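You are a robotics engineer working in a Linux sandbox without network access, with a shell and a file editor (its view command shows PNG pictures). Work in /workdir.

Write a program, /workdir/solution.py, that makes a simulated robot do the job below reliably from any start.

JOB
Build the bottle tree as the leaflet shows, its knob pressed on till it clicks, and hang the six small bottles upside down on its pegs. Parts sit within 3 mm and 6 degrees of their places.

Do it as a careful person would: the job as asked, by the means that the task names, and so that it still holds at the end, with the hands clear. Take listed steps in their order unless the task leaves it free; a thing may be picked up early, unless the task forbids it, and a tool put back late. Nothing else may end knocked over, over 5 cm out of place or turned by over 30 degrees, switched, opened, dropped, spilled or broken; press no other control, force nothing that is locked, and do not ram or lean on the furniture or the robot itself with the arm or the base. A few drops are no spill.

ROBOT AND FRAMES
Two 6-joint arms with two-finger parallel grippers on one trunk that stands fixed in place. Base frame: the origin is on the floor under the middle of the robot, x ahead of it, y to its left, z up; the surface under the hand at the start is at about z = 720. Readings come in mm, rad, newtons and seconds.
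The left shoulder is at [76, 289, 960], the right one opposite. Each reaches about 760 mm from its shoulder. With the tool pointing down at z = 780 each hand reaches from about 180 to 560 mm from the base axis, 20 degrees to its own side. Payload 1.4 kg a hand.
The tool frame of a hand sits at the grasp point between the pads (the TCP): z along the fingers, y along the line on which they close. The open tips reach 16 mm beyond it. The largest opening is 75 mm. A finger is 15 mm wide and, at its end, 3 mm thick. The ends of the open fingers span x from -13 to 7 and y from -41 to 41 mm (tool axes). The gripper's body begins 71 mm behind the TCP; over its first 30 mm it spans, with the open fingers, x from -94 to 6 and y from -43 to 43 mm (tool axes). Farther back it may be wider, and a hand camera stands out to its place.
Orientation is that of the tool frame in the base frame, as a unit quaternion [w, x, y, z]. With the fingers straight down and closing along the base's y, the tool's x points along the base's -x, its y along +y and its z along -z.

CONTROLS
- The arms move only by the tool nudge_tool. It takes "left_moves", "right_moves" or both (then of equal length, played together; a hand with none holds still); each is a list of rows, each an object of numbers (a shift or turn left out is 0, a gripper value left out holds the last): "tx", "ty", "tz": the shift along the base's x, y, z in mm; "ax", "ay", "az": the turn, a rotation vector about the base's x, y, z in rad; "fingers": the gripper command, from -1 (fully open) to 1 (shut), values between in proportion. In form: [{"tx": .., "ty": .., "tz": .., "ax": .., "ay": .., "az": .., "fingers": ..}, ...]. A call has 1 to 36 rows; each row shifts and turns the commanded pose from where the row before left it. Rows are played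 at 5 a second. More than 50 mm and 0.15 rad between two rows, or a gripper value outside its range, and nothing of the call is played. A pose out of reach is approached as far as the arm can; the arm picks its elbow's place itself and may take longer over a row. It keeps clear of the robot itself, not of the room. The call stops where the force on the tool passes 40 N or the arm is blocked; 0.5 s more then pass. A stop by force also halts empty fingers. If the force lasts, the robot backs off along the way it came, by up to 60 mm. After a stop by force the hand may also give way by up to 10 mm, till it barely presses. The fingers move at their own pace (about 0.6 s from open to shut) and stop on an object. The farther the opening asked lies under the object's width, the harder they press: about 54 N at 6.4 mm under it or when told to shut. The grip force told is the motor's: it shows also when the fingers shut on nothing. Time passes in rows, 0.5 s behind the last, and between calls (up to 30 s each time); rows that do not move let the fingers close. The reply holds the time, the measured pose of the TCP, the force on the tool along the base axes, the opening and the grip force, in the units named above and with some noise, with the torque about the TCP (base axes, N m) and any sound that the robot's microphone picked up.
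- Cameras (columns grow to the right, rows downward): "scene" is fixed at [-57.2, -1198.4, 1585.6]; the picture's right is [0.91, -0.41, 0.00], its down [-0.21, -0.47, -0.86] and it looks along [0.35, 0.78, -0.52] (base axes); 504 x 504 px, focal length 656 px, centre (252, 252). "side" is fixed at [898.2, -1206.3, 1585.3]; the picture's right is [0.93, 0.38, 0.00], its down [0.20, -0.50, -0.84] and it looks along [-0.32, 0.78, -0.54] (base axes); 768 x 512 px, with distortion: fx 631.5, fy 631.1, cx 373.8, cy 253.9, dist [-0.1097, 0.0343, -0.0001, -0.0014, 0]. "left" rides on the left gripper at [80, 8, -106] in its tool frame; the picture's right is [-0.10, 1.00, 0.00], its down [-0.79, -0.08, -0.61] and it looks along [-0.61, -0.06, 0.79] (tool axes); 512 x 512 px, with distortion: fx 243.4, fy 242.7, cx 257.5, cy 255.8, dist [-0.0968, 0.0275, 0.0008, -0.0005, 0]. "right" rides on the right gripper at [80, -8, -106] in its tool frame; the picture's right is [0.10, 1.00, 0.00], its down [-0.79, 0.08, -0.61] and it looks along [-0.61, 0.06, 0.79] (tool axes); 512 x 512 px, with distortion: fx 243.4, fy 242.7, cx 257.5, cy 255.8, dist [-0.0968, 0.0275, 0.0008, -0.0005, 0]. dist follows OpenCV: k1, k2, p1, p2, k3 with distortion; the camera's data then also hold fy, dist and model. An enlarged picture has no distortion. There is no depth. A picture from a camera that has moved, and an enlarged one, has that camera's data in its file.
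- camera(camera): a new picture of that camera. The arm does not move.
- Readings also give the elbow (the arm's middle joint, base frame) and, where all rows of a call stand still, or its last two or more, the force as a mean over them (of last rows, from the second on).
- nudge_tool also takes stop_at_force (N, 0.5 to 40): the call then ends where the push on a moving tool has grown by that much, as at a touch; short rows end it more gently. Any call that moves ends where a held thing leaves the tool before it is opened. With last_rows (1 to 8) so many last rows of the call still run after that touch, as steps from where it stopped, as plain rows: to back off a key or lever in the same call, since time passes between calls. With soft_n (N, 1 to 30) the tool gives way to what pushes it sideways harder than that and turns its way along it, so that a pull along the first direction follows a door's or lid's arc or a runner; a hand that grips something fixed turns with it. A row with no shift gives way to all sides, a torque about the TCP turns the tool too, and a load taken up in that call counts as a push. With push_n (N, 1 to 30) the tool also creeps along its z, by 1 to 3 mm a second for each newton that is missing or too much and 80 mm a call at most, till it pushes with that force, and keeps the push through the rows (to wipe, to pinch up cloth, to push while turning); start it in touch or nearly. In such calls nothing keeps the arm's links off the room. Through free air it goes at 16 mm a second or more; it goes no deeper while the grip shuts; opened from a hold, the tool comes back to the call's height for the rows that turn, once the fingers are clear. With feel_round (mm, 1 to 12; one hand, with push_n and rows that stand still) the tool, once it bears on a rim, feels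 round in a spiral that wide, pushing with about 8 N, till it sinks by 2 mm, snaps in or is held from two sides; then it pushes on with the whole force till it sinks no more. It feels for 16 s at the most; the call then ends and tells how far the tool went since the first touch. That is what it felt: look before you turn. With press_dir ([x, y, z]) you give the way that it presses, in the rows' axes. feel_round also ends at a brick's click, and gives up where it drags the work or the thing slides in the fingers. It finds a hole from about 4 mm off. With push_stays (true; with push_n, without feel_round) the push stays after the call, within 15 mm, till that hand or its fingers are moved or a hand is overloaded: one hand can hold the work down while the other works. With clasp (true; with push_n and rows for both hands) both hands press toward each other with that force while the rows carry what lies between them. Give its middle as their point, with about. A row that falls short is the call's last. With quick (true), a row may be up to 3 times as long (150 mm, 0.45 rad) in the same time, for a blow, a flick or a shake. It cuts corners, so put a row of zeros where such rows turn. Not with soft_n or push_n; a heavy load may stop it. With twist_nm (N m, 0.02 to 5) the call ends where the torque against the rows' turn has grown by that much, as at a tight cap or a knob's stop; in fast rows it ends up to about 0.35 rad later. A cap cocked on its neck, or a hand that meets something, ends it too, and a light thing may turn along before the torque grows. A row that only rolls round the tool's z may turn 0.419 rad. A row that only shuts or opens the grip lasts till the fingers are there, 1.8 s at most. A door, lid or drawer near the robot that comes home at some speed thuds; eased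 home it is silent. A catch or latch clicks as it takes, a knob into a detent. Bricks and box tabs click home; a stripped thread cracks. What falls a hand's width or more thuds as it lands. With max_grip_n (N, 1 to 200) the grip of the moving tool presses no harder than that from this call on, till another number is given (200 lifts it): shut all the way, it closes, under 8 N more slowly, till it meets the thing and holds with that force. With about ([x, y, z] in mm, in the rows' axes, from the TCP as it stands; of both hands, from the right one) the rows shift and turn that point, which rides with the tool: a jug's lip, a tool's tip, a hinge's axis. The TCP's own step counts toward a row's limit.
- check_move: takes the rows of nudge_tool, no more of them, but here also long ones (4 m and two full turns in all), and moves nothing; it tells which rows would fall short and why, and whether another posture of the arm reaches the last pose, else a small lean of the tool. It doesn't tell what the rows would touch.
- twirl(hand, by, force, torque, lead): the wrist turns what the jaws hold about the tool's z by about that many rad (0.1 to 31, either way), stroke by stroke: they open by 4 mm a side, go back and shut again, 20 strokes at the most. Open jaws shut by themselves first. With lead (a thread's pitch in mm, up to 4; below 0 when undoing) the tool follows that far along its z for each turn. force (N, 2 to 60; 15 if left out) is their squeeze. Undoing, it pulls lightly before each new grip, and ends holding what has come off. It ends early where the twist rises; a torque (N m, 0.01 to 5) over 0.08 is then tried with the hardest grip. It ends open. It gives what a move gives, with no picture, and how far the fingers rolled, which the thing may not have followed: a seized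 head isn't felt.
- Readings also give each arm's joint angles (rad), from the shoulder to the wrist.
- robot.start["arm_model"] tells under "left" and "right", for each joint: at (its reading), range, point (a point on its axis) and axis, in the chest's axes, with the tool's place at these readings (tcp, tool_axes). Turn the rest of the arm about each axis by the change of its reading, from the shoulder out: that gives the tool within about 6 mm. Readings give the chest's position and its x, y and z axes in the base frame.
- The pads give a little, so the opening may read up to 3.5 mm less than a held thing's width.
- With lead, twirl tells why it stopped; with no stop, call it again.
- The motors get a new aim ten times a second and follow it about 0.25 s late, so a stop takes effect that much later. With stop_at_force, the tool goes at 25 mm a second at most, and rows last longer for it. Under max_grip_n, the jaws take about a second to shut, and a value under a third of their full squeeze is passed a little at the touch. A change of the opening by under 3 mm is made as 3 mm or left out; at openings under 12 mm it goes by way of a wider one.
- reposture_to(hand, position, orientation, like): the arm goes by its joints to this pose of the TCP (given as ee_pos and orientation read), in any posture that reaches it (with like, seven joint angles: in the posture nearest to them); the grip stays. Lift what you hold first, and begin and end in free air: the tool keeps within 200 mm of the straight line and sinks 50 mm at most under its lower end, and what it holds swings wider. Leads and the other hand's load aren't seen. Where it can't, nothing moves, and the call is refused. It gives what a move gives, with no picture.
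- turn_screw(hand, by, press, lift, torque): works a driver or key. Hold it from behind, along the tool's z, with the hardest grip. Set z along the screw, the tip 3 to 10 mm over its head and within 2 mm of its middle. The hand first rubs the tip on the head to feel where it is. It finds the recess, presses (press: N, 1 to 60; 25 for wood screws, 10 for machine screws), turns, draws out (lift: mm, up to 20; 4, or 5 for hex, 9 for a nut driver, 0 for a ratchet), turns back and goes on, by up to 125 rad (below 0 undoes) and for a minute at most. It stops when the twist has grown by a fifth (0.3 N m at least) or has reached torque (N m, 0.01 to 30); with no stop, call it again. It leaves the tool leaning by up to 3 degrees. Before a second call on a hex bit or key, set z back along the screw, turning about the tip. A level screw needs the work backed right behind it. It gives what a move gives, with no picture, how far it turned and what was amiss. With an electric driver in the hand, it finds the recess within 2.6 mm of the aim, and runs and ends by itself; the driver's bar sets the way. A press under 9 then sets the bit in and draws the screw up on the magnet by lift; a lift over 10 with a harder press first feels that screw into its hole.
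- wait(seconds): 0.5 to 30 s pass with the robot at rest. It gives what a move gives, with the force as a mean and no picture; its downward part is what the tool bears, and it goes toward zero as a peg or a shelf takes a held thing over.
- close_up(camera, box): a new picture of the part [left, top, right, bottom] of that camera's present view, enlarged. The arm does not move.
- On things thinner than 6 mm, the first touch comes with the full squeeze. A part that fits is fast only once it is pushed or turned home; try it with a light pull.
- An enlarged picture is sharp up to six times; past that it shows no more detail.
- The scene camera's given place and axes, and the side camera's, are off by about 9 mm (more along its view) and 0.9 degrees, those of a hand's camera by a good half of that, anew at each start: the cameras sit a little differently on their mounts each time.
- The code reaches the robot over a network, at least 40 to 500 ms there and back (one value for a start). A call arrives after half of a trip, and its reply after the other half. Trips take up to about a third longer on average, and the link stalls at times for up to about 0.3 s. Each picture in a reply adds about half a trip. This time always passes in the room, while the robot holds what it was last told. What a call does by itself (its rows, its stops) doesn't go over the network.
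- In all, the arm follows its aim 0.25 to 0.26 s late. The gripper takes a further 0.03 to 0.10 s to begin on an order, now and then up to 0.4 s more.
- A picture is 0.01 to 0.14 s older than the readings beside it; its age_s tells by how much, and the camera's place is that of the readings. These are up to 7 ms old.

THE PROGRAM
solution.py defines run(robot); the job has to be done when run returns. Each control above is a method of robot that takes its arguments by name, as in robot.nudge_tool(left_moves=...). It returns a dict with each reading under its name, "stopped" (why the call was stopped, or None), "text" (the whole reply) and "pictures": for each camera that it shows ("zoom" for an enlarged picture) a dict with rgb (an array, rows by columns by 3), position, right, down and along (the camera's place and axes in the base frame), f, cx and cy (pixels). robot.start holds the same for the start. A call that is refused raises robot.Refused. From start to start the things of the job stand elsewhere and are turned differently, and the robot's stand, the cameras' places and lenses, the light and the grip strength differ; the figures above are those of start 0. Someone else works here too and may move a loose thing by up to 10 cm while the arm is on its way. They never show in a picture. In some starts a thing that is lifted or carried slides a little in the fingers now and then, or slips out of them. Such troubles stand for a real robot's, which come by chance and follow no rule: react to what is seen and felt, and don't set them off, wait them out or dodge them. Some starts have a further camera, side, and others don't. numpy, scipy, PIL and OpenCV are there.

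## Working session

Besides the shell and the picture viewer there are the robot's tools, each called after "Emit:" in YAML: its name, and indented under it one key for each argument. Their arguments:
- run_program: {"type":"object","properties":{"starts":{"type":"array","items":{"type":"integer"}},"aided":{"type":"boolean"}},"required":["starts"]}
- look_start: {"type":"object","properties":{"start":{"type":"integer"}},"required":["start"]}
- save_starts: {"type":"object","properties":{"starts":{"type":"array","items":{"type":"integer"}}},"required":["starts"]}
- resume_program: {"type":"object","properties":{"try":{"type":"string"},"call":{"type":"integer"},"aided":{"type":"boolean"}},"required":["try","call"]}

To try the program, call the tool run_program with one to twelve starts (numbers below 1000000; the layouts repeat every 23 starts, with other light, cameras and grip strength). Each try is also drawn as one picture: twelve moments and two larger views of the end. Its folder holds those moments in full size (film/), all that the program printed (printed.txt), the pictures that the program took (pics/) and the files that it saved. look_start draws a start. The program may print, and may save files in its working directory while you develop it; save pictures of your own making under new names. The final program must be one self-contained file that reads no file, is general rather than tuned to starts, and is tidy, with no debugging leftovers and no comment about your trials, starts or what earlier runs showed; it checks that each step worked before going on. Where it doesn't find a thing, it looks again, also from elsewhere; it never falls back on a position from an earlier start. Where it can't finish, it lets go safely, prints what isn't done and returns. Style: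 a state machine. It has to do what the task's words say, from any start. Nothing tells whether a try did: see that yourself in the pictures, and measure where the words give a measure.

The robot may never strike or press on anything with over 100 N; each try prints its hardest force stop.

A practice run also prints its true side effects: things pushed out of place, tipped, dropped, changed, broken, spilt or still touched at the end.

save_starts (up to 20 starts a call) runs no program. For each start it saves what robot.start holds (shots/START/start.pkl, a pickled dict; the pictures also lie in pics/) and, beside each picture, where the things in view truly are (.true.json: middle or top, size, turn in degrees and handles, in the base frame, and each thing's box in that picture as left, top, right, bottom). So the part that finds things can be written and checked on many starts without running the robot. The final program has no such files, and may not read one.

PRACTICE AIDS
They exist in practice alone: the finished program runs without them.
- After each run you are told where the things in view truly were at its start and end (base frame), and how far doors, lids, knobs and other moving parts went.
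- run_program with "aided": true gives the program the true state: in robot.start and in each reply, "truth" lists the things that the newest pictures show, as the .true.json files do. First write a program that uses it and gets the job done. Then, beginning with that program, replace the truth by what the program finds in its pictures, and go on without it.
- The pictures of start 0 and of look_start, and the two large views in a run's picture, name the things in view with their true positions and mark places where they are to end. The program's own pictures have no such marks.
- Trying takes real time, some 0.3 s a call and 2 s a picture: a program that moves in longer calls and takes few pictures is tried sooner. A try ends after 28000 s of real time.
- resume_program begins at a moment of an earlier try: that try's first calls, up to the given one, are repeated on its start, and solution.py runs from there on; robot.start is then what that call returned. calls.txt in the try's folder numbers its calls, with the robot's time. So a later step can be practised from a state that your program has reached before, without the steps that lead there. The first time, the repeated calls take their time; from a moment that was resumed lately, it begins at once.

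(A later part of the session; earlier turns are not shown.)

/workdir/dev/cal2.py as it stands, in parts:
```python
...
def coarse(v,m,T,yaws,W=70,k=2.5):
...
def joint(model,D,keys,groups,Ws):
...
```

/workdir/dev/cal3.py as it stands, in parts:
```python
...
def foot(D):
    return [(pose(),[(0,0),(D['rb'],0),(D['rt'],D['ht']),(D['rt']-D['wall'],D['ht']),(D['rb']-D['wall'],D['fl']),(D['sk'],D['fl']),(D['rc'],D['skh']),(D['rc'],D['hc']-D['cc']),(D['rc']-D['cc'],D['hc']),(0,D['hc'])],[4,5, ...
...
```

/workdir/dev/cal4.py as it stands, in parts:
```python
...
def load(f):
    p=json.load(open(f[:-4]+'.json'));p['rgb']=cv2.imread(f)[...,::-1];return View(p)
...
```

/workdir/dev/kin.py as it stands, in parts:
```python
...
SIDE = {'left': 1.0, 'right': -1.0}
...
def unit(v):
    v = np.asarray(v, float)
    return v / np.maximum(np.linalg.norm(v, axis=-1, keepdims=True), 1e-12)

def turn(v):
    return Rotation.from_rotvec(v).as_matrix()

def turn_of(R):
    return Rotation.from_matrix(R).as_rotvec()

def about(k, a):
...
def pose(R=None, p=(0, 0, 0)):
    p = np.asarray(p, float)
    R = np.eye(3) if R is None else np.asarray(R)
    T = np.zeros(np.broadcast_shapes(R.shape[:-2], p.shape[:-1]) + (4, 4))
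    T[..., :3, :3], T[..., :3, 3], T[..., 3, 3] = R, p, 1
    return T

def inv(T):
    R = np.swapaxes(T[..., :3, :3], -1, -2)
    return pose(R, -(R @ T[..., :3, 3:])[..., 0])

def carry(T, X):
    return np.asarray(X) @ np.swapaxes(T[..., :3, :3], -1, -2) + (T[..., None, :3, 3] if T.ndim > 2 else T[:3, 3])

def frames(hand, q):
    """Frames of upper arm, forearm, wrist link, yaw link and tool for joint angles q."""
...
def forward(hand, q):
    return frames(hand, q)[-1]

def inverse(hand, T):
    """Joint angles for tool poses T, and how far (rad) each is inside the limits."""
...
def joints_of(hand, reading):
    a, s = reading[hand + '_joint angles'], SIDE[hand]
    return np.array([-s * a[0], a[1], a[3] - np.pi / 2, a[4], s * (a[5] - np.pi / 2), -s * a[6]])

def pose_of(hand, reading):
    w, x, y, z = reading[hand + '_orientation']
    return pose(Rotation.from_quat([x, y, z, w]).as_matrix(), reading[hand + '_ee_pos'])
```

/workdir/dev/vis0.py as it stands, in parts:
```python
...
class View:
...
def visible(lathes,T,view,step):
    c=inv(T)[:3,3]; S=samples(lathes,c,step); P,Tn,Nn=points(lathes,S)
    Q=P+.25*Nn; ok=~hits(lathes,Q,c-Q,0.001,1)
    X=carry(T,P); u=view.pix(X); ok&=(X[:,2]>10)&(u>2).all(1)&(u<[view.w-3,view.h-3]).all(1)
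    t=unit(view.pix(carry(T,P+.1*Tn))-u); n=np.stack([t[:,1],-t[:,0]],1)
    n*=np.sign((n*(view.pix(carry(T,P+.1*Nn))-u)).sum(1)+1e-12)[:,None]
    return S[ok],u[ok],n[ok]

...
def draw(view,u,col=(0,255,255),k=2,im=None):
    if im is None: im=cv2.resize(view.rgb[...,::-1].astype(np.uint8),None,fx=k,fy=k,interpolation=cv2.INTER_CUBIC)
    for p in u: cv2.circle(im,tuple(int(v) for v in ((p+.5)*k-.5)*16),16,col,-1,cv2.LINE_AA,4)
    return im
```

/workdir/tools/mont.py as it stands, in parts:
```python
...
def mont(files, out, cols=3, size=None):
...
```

```bash
cd /workdir && cat dev/cal3.py && cat > dev/cal5.py <<'EOF'
from cal2 import *
import cal3
D=pickle.load(open('/workdir/tmp/cal3.pkl','rb'))[0]
LOG=pickle.load(open('/workdir/runs/008_start16/log.pkl','rb'))
P=[l for l in LOG if l[0]=='pic']
TF=pose(about(2,np.radians(-63)),[477,-14,720]);out=[];ims=[]
for i,l in enumerate(P):
    v=View(l[2]);sc,y,T=coarse(v,cal3.foot(D),TF,[0],W=70,k=3)
    G=[[[v],T]];joint(cal3.foot,D,[],G,[24,16,10,6,4,3]);T=G[0][1]
    out.append((l[1],joints_of(l[1],l[3]),pose_of(l[1],l[3]),v.T,T,l[3]))
    ims.append(draw(v,visible(cal3.foot(D),T,v,2)[1],k=1))
cmds=[l for l in LOG if l[0]!='pic']
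pickle.dump((out,cmds),open('/workdir/tmp/cal5.pkl','wb'))
mont(ims,'/workdir/tmp/m1.png',7,280)
EOF
cd dev && time python cal5.py | grep '^3 ' | tr '\n' ' '
```

```text
from cal2 import *
D,TG,TG2=pickle.load(open('/workdir/tmp/cal2.pkl','rb'))
D.update(rr=8,tl=30,ch=.8,ci=1,dep=30,cc=1.2,rc=24.3,ro=13.5,ri=7.8,sc=1.5)
def sockets(D,mr,mz):
    t=np.radians(D['tilt']);L=[]
    for k in range(3):
        F=pose(about(2,k*2*np.pi/3))@pose(about(1,t),[mr,0,mz])
        L.append((F,[(0,-58),(D['rr'],-58),(D['ro'],-D['tl']),(D['ro'],-D['ch']),(D['ro']-D['ch'],0),(D['ri']+D['ci'],0),(D['ri'],-D['ci']),(D['ri'],-D['dep']),(0,-D['dep'])],[3,6,7]))
    return L
def foot(D):
    return [(pose(),[(0,0),(D['rb'],0),(D['rt'],D['ht']),(D['rt']-D['wall'],D['ht']),(D['rb']-D['wall'],D['fl']),(D['sk'],D['fl']),(D['rc'],D['skh']),(D['rc'],D['hc']-D['cc']),(D['rc']-D['cc'],D['hc']),(0,D['hc'])],[4,5,7])]+sockets(D,D['mr'],D['mz'])
def tier(D):
    return [(pose(),[(0,0),(D['trc']-1,0),(D['trc'],1),(D['trc'],D['thc']-D['cc']),(D['trc']-D['cc'],D['thc']),(D['sr'],D['thc']),(D['sr'],D['sh']-D['sc']),(D['sr']-D['sc'],D['sh']),(0,D['sh'])],[3,5,6])]+sockets(D,D['tmr'],D['tmz'])
if __name__=='__main__':
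    G=[[[zoom[i],full[i]],T] for i,T in zip([0,1,2,3,4,5,12,13],TG)]
    G2=[[[zoom[i]],T] for i,T in zip([6,7,8,9],TG2)]
    D=joint(tier,D,['trc','thc','tmr','tmz','sr','sh','rr','tl','tilt','ro','ri'],G2,[8,5,3,2,2])
    D=joint(foot,D,['rb','ht','fl','sk','rc','hc','tilt','mr','mz','ro','ri','dep'],G,[6,4,3,2,2])
    mont([draw(g[0][0],visible(foot(D),g[1],g[0][0],2)[1]) for g in (G[4],G[6])]+[draw(g[0][0],visible(tier(D),g[1],g[0][0],2)[1]) for g in G2[:2]],'/workdir/tmp/m2.png',2,800)
    pickle.dump((D,[g[1] for g in G],[g[1] for g in G2]),open('/workdir/tmp/cal3.pkl','wb'))
    for gs,Tw,ids in((G,TF@pose(about(2,np.radians(30))),[0,1,2,3,4,5,12,13]),(G2,TT@pose(about(2,np.radians(-30))),[6,7,8,9])):
      for g,i in zip(gs,ids):
        C=Tw@inv(g[1]);v=g[0][0];h=pics[2*i][1];M=pose_of(h,pics[2*i][3]);E=inv(M)@C@inv(v.T)@M
        print(i,h,joints_of(h,pics[2*i][3]),'tool err',np.degrees(turn_of(E[:3,:3])),E[:3,3],'world',np.degrees(turn_of(C[:3,:3]@v.T[:3,:3].T)),C[:3,3]-v.T[:3,3])
3 0.19 {} 3 0.21 {} 3 0.21 {} 3 0.21 {} 3 0.2 {} 3 0.25 {} 3 0.25 {} 3 0.22 {} 3 0.26 {} 3 0.24 {} 3 0.21 {} 3 0.22 {} 3 0.23 {} 3 0.32 {} 3 0.27 {} 3 0.26 {} 3 0.29 {} 3 0.33 {} 3 0.26 {} 3 0.27 {} 3 0.3 {} 3 0.27 {} 3 0.3 {} 3 0.31 {} 3 0.36 {} 3 0.25 {} 3 0.33 {} 3 0.38 {} 
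real	0m11.692s
user	0m12.382s
sys	0m0.578s
```

View /workdir/tmp/m1.png

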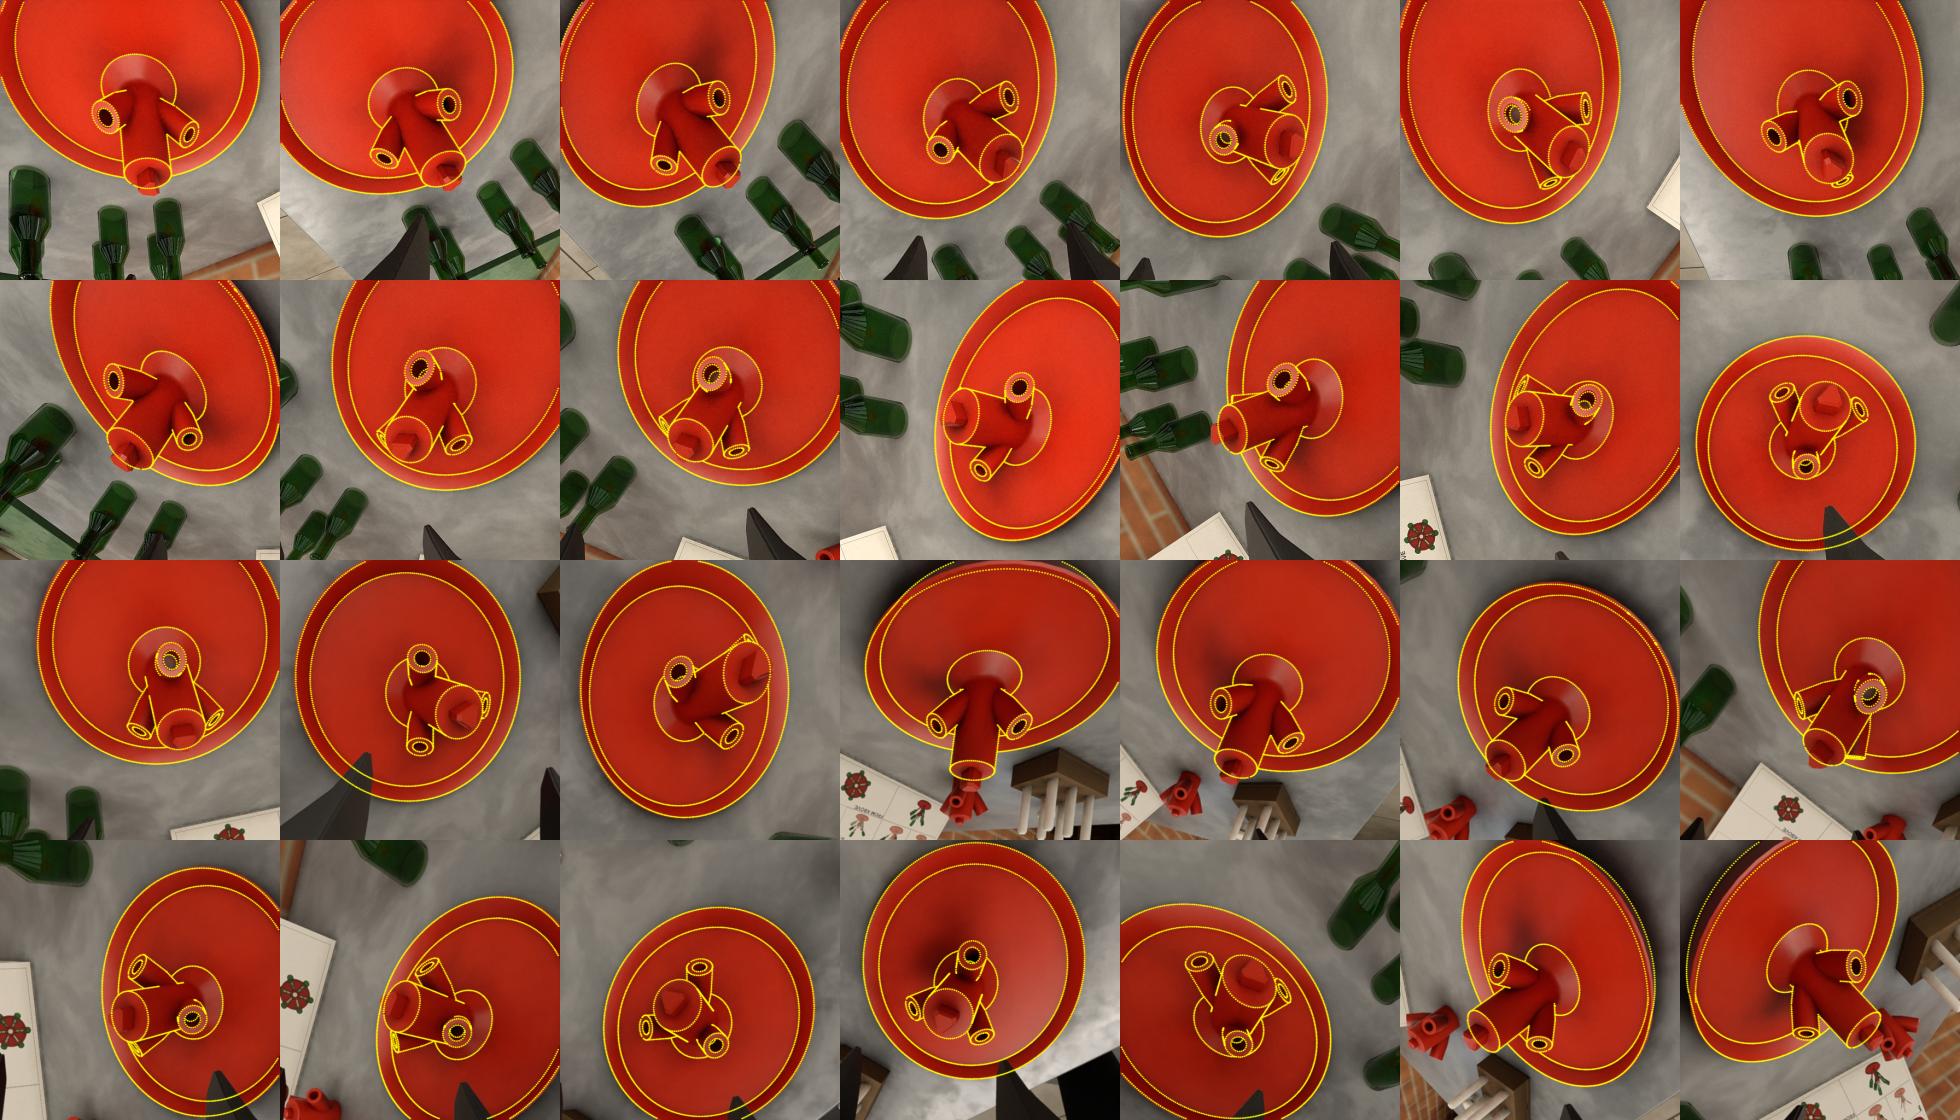

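```bash
cd /workdir/dev && cat > cal6.py <<'EOF'
from kin import *
import pickle
from scipy.optimize import least_squares
np.set_printoptions(precision=2,suppress=True,linewidth=170)
out,cmds=pickle.load(open('/workdir/tmp/cal5.pkl','rb'))
def axes(hand,q):
    F=frames(hand,q)
    A=[np.array([0,0,1.]),F[0][:3,1],F[1][:3,1],F[2][:3,1],F[3][:3,2],F[3][:3,0]]
    O=[np.array([60,300*SIDE[hand],960.]),F[0][:3,3],F[1][:3,3],F[2][:3,3],F[3][:3,3],F[3][:3,3]]
    return F,np.array(A),np.array(O)
def grav(hand,q):
    F,A,O=axes(hand,q)
    M=[(1,1.2,carry(F[0],[0,0,132.])),(2,1.0,carry(F[1],[130,0,55.])),(3,.45,carry(F[2],[60,0,50.])),(4,.35,carry(F[3],[20,0,0.])),(5,.75,carry(F[4],[-35,0,-85.]))]
    return np.array([sum(A[j]@np.cross(c-O[j],[0,0,-9.81*m])/1000 for k,m,c in M if k>=j) for j in range(6)])
for hand in SIDE:
    L=[o for o in out if o[0]==hand]
    Q=np.array([o[1] for o in L]);Tm=[o[2] for o in L];mount=inv(L[0][2])@L[0][3]
    # refine q from the pose reading
    Q2=np.array([inverse(hand,o[3]@inv(mount))[0] for o in L])
    ts=[o[5]['t'] for o in L];qc=np.array([inverse(hand,[c for c in cmds if c[0]==hand and c[2]['t']==t][0][1])[0] for t in ts])
    G=np.array([grav(hand,q) for q in Q]);S=np.sign(qc-Q)
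    print(hand,'q2-q',np.abs(Q2-Q).max(0)*1000);print(np.c_[Q,G])
    for name,use in(('off',(0,0,0,0)),('off+mount',(1,0,0,0)),('+sag',(1,1,0,0)),('+lash_dir',(1,1,1,0)),('+lash_grav',(1,1,0,1)),('all',(1,1,1,1))):
        def res(x):
            off,m,sag,b,bg,f=x[:6],x[6:12],x[12:18],x[18:24],x[24:30],x[30:33];r=[]
            for o,q,g,s in zip(L,Q2,G,S):
                qq=q+(off+use[1]*sag*g+use[2]*b*s+use[3]*bg*np.tanh(g/.05))/1000
                C=forward(hand,qq)@mount@pose(turn(m[:3]*use[0]/1000),m[3:]*use[0])
                Tf=pose(about(2,np.radians(-63+f[2])),[477+f[0],-14+f[1],720])
                P=inv(C)@Tf;T=o[4];c=[0,0,40.]
                a,bb=carry(P,c),carry(T,c)
                r.append(np.r_[np.cross(unit(a),unit(bb))*330,(np.linalg.norm(a)-np.linalg.norm(bb))*.5,turn_of(P[:3,:3]@T[:3,:3].T)*100])
            return np.r_[np.concatenate(r),off/200,m[:3]/30,m[3:]/10,sag/100,b/50,bg/50,f]
        o=least_squares(res,np.zeros(33));r=o.fun[:len(L)*7].reshape(-1,7)
        print(name,'rms',np.sqrt((r**2).mean(0)));x=o.x
        print('   off',x[:6],'mount',x[6:12],'sag',x[12:18],'\n   dir',x[18:24],'gl',x[24:30],'f',x[30:])
EOF
python cal6.py
```

```text
left q2-q [1.83 2.79 5.54 4.48 3.23 2.9 ]
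[[-0.5  -0.01  0.3   0.6  -0.05  0.12  0.    6.31  6.42  1.21  0.02 -0.  ]
 [-0.47  0.2   0.23  0.5  -0.21  0.98  0.    7.97  6.33  1.18  0.07 -0.03]
 [-0.31 -0.22  0.48  0.61 -0.48  1.22  0.    4.68  6.43  1.23  0.19 -0.03]
 [-0.84  0.31  0.05  0.74  0.22  0.68  0.    8.62  6.13  0.93 -0.17 -0.03]
 [-1.1   0.47 -0.38  1.28  0.47  0.43  0.    9.31  5.59  0.47 -0.32 -0.03]
 [-1.03  0.61 -0.69  1.31  0.58  0.    0.   10.26  5.56  0.69 -0.34 -0.03]
 [-0.62  0.8  -1.04  1.39 -0.05  0.69  0.   11.25  5.38  0.85 -0.01 -0.01]
 [-0.18  0.61 -0.39  1.06 -0.43  0.09  0.   10.49  5.82  0.62  0.26  0.02]
 [-0.46  0.48 -0.36  1.   -0.37 -0.46  0.    9.76  6.02  0.88  0.24  0.03]
 [-0.51  0.19  0.03  0.84 -0.22 -0.73  0.    7.74  6.18  0.98  0.17  0.03]
 [ 0.02 -0.05  0.47  0.59 -0.69 -1.19  0.    5.74  6.14  0.99  0.4   0.05]
 [-0.19 -0.02  0.82 -0.16 -0.73 -1.06  0.    5.71  5.85  1.33  0.29  0.06]
 [-0.32 -0.31  0.64  0.43 -0.26 -1.64  0.    4.11  6.58  1.38  0.16  0.05]
 [-1.16  0.04  0.28  1.06  0.68  1.78  0.    6.06  5.72  0.52 -0.46 -0.  ]]
off rms [2.6  2.38 1.45 0.79 0.72 0.79 0.85]
   off [ -2.42 -11.07   2.9  -19.85  -4.71  30.57] mount [-0.  0. -0. -0. -0. -0.] sag [0. 0. 0. 0. 0. 0.] 
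   dir [0. 0. 0. 0. 0. 0.] gl [ 0. -0.  0.  0.  0.  0.] f [ 5.28 -3.77 -1.48]
off+mount rms [0.99 1.03 0.64 0.47 0.42 0.32 0.48]
   off [ -4.05  -0.54   5.49 -22.4    4.57  19.94] mount [-10.85  -2.09   5.01  -4.35   2.95  -5.68] sag [ 0. -0. -0.  0.  0. -0.] 
   dir [-0. -0.  0.  0.  0.  0.] gl [0. 0. 0. 0. 0. 0.] f [ 1.53 -1.01 -1.04]
+sag rms [0.7  0.92 0.64 0.26 0.4  0.34 0.48]
   off [ -4.51 -19.65  -9.21 -24.18   5.27  18.35] mount [-10.87  -2.08   4.33  -3.87   4.36  -6.4 ] sag [ 0.    1.67  4.71 -7.33 -2.96 -8.49] 
   dir [-0. -0. -0.  0.  0. -0.] gl [ 0.  0. -0.  0. -0.  0.] f [ 0.54 -0.27 -0.97]
+lash_dir rms [0.5  0.44 0.27 0.28 0.39 0.37 0.38]
   off [ -4.02 -18.49   1.66 -26.92   4.15  18.31] mount [-10.37  -1.56   5.02  -4.09   4.1   -6.72] sag [ -0.     1.53   2.93  -5.44  -5.12 -42.31] 
   dir [-2.95 -0.83 -0.34  0.3  -1.8  -2.46] gl [ 0.  0.  0. -0. -0. -0.] f [ 0.5  -0.24 -1.  ]
+lash_grav rms [0.71 0.9  0.63 0.25 0.4  0.35 0.49]
   off [ -4.44 -18.91  -8.26 -22.71   4.88  18.53] mount [-10.96  -2.     4.37  -3.86   4.28  -6.34] sag [  0.     1.69   4.65  -7.1   -7.26 -11.82] 
   dir [ 0. -0.  0.  0.  0.  0.] gl [ 0.   -1.19 -0.53 -1.4   1.39  0.36] f [ 0.52 -0.26 -0.97]
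all rms [0.5  0.42 0.26 0.27 0.38 0.39 0.37]
   off [ -3.97 -18.34   2.18 -25.6    3.88  18.38] mount [-10.34  -1.53   5.03  -4.08   4.11  -6.61] sag [-0.    1.58  2.92 -5.24 -8.41 -9.98] 
   dir [-2.95 -0.86 -0.33  0.33 -1.85 -2.63] gl [ 0.   -1.16  0.1  -1.61  1.1  -3.07] f [ 0.5  -0.24 -1.01]
right q2-q [0.99 1.58 2.06 4.93 4.21 1.96]
[[ 0.76  0.12 -0.12  1.07 -0.16  0.96  0.    6.96  5.99  1.    0.05 -0.02]
 [ 0.29  0.42 -0.19  1.04  0.49  0.9   0.    9.19  5.85  0.65 -0.34 -0.03]
 [ 0.09 -0.3   0.66  0.87  0.46  1.67  0.    3.52  5.95  0.75 -0.34 -0.02]
 [ 0.25 -0.31  0.79  0.2   0.34 -0.35  0.    4.05  6.53  1.42 -0.13  0.  ]
 [ 0.36 -0.06  0.52  0.3   0.35 -0.78  0.    6.02  6.48  1.35 -0.13  0.02]
 [ 0.74 -0.26  0.5   0.59 -0.31 -0.7   0.    4.39  6.47  1.26  0.18  0.04]
 [ 1.02  0.25  0.1   0.79 -0.7   0.41  0.    8.04  6.01  0.82  0.37  0.02]
 [ 1.2   0.38 -0.16  1.26 -0.75 -0.14  0.    8.51  5.5   0.3   0.46  0.05]
 [ 1.27  0.53 -0.05  0.97 -0.94 -0.46  0.    9.56  5.44  0.33  0.55  0.05]
 [ 1.09  0.59 -0.47  1.23 -0.57 -1.07  0.   10.24  5.67  0.53  0.4   0.03]
 [ 0.66  0.56 -0.36  1.04  0.04 -1.57  0.   10.28  5.96  0.77  0.04  0.02]
 [ 1.24  0.39  0.09  1.26 -0.8  -1.89  0.    8.22  5.09 -0.01  0.51 -0.03]
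 [ 0.34 -0.57  1.03  0.15  0.35 -1.28  0.    2.22  6.65  1.52 -0.1   0.05]
 [-0.17 -0.25  0.86  0.39  1.04 -0.01  0.    3.8   5.83  0.89 -0.48 -0.05]]
off rms [2.16 2.69 1.1  1.41 0.64 0.78 0.73]
   off [ -6.69  11.95  -9.56  65.55 -36.75   4.18] mount [-0.  0.  0. -0.  0.  0.] sag [-0. -0. -0. -0.  0.  0.] 
   dir [-0.  0.  0. -0.  0. -0.] gl [-0. -0. -0. -0. -0. -0.] f [-6.37 -4.15 -1.59]
off+mount rms [1.13 1.39 0.52 0.66 0.63 0.49 0.58]
   off [  0.25  10.77 -18.94  73.24 -49.01  -7.55] mount [-1.16  8.2   4.21  1.31 -1.5   6.25] sag [-0.  0.  0.  0.  0. -0.] 
   dir [ 0. -0. -0. -0. -0. -0.] gl [ 0. -0.  0.  0. -0.  0.] f [-4.14 -2.72 -0.84]
+sag rms [0.96 0.53 0.27 0.72 0.48 0.64 0.45]
   off [ -4.58  44.72 -30.11  73.76 -43.24  -9.25] mount [-3.93  6.41  1.82  1.99 -1.87  5.99] sag [  0.    -2.15  -1.54   4.69 -15.7  -20.68] 
   dir [-0. -0. -0. -0. -0. -0.] gl [-0.  0.  0.  0.  0. -0.] f [-1.53 -0.93 -0.85]
+lash_dir rms [0.82 0.36 0.21 0.74 0.43 0.62 0.35]
   off [ -3.59  47.06 -38.01  76.31 -44.25  -8.39] mount [-5.28  6.33  1.64  2.1  -2.01  5.6 ] sag [ -0.    -2.12  -0.73   3.72 -17.76 -12.43] 
   dir [-2.34  1.08  0.92 -0.53 -2.3  -1.97] gl [ 0.  0.  0.  0. -0.  0.] f [-1.54 -0.93 -0.89]
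+lash_grav rms [0.95 0.54 0.27 0.71 0.48 0.64 0.46]
   off [ -4.6   41.87 -26.68  73.39 -43.21  -9.22] mount [-4.01  6.37  1.76  2.01 -1.87  5.99] sag [ -0.    -2.14  -1.8    5.1  -16.69  -7.5 ] 
   dir [ 0. -0. -0.  0. -0.  0.] gl [-0.    2.6  -1.68 -0.01  0.37 -1.17] f [-1.54 -0.94 -0.85]
all rms [0.81 0.38 0.21 0.74 0.43 0.62 0.36]
   off [ -3.61  44.7  -37.07  76.06 -44.26  -8.46] mount [-5.27  6.4   1.69  2.09 -1.96  5.59] sag [ -0.    -2.16  -0.48   3.06 -16.94  -9.22] 
   dir [-2.43  1.01  0.88 -0.53 -2.4  -1.96] gl [-0.    2.78 -2.33  0.65 -0.41 -0.13] f [-1.53 -0.92 -0.89]
```

```bash
cd /workdir
cd dev && python - <<'EOF'
from kin import *
np.set_printoptions(precision=2,suppress=True)
for q in ([-.5,-.05,-.05,1.35,0,0],[-.5,0,-.1,1.35,0,0],[.2,-.2,.1,1.45,0,0],[-.5,-.15,0,1.4,0,0],[.15,.0,-.1,1.25,0,0]):
    T=forward('left',q);print(q,T[:3,3],carry(T,[80,8,-106.]),np.degrees(sum(q[1:4])))
EOF
cd .. && cat dev/kin.py > solution.py && cat >> solution.py <<'EOF'
import pickle
def run(robot):
    cmd={h:pose_of(h,robot.start) for h in SIDE};log=[('start',robot.start)]
    def go(Q):
        u=np.linspace(0,1,15);u=np.r_[u*u*(3-2*u),1];rows={}
        for h in SIDE:
            q0=inverse(h,cmd[h])[0];q1=np.array(Q)*[SIDE[h],1,1,1,SIDE[h],SIDE[h]];Ts=forward(h,q0+u[:,None]*(q1-q0));cmd[h]=Ts[-1]
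            rows[h+'_moves']=[dict(zip(['tx','ty','tz','ax','ay','az'],map(float,[*(b[:3,3]-a[:3,3]),*turn_of(b[:3,:3]@a[:3,:3].T)]))) for a,b in zip(Ts[:-1],Ts[1:])]
        return robot.nudge_tool(**rows)
    for Q,cams in(([-.5,-.15,0,1.5,0,0],['left','right']),([.15,0,-.1,1.3,0,0],['left','right','scene','side'])):
        r=go(Q)
        for c in cams:
            if c in robot.start['pictures']:
                p=robot.camera(camera=c);log.append((c,p['pictures'][c],r,p.get('truth')))
    pickle.dump(log,open('log.pkl','wb'))
EOF
```

```text
[-0.5, -0.05, -0.05, 1.35, 0, 0] [ 304.5   166.43 1065.91] [ 212.38  225.87 1141.28] 71.6197243913529
[-0.5, 0, -0.1, 1.35, 0, 0] [ 316.08  160.1  1066.24] [ 223.96  219.54 1141.61] 71.6197243913529
[0.2, -0.2, 0.1, 1.45, 0, 0] [ 270.75  342.72 1058.79] [ 169.9   330.44 1144.7 ] 77.34930234266113
[-0.5, -0.15, 0, 1.4, 0, 0] [ 277.51  181.18 1075.06] [ 185.38  240.62 1150.43] 71.6197243913529
[0.15, 0.0, -0.1, 1.25, 0, 0] [ 372.24  347.19 1070.85] [ 256.03  337.72 1134.92] 65.89014644004466
```

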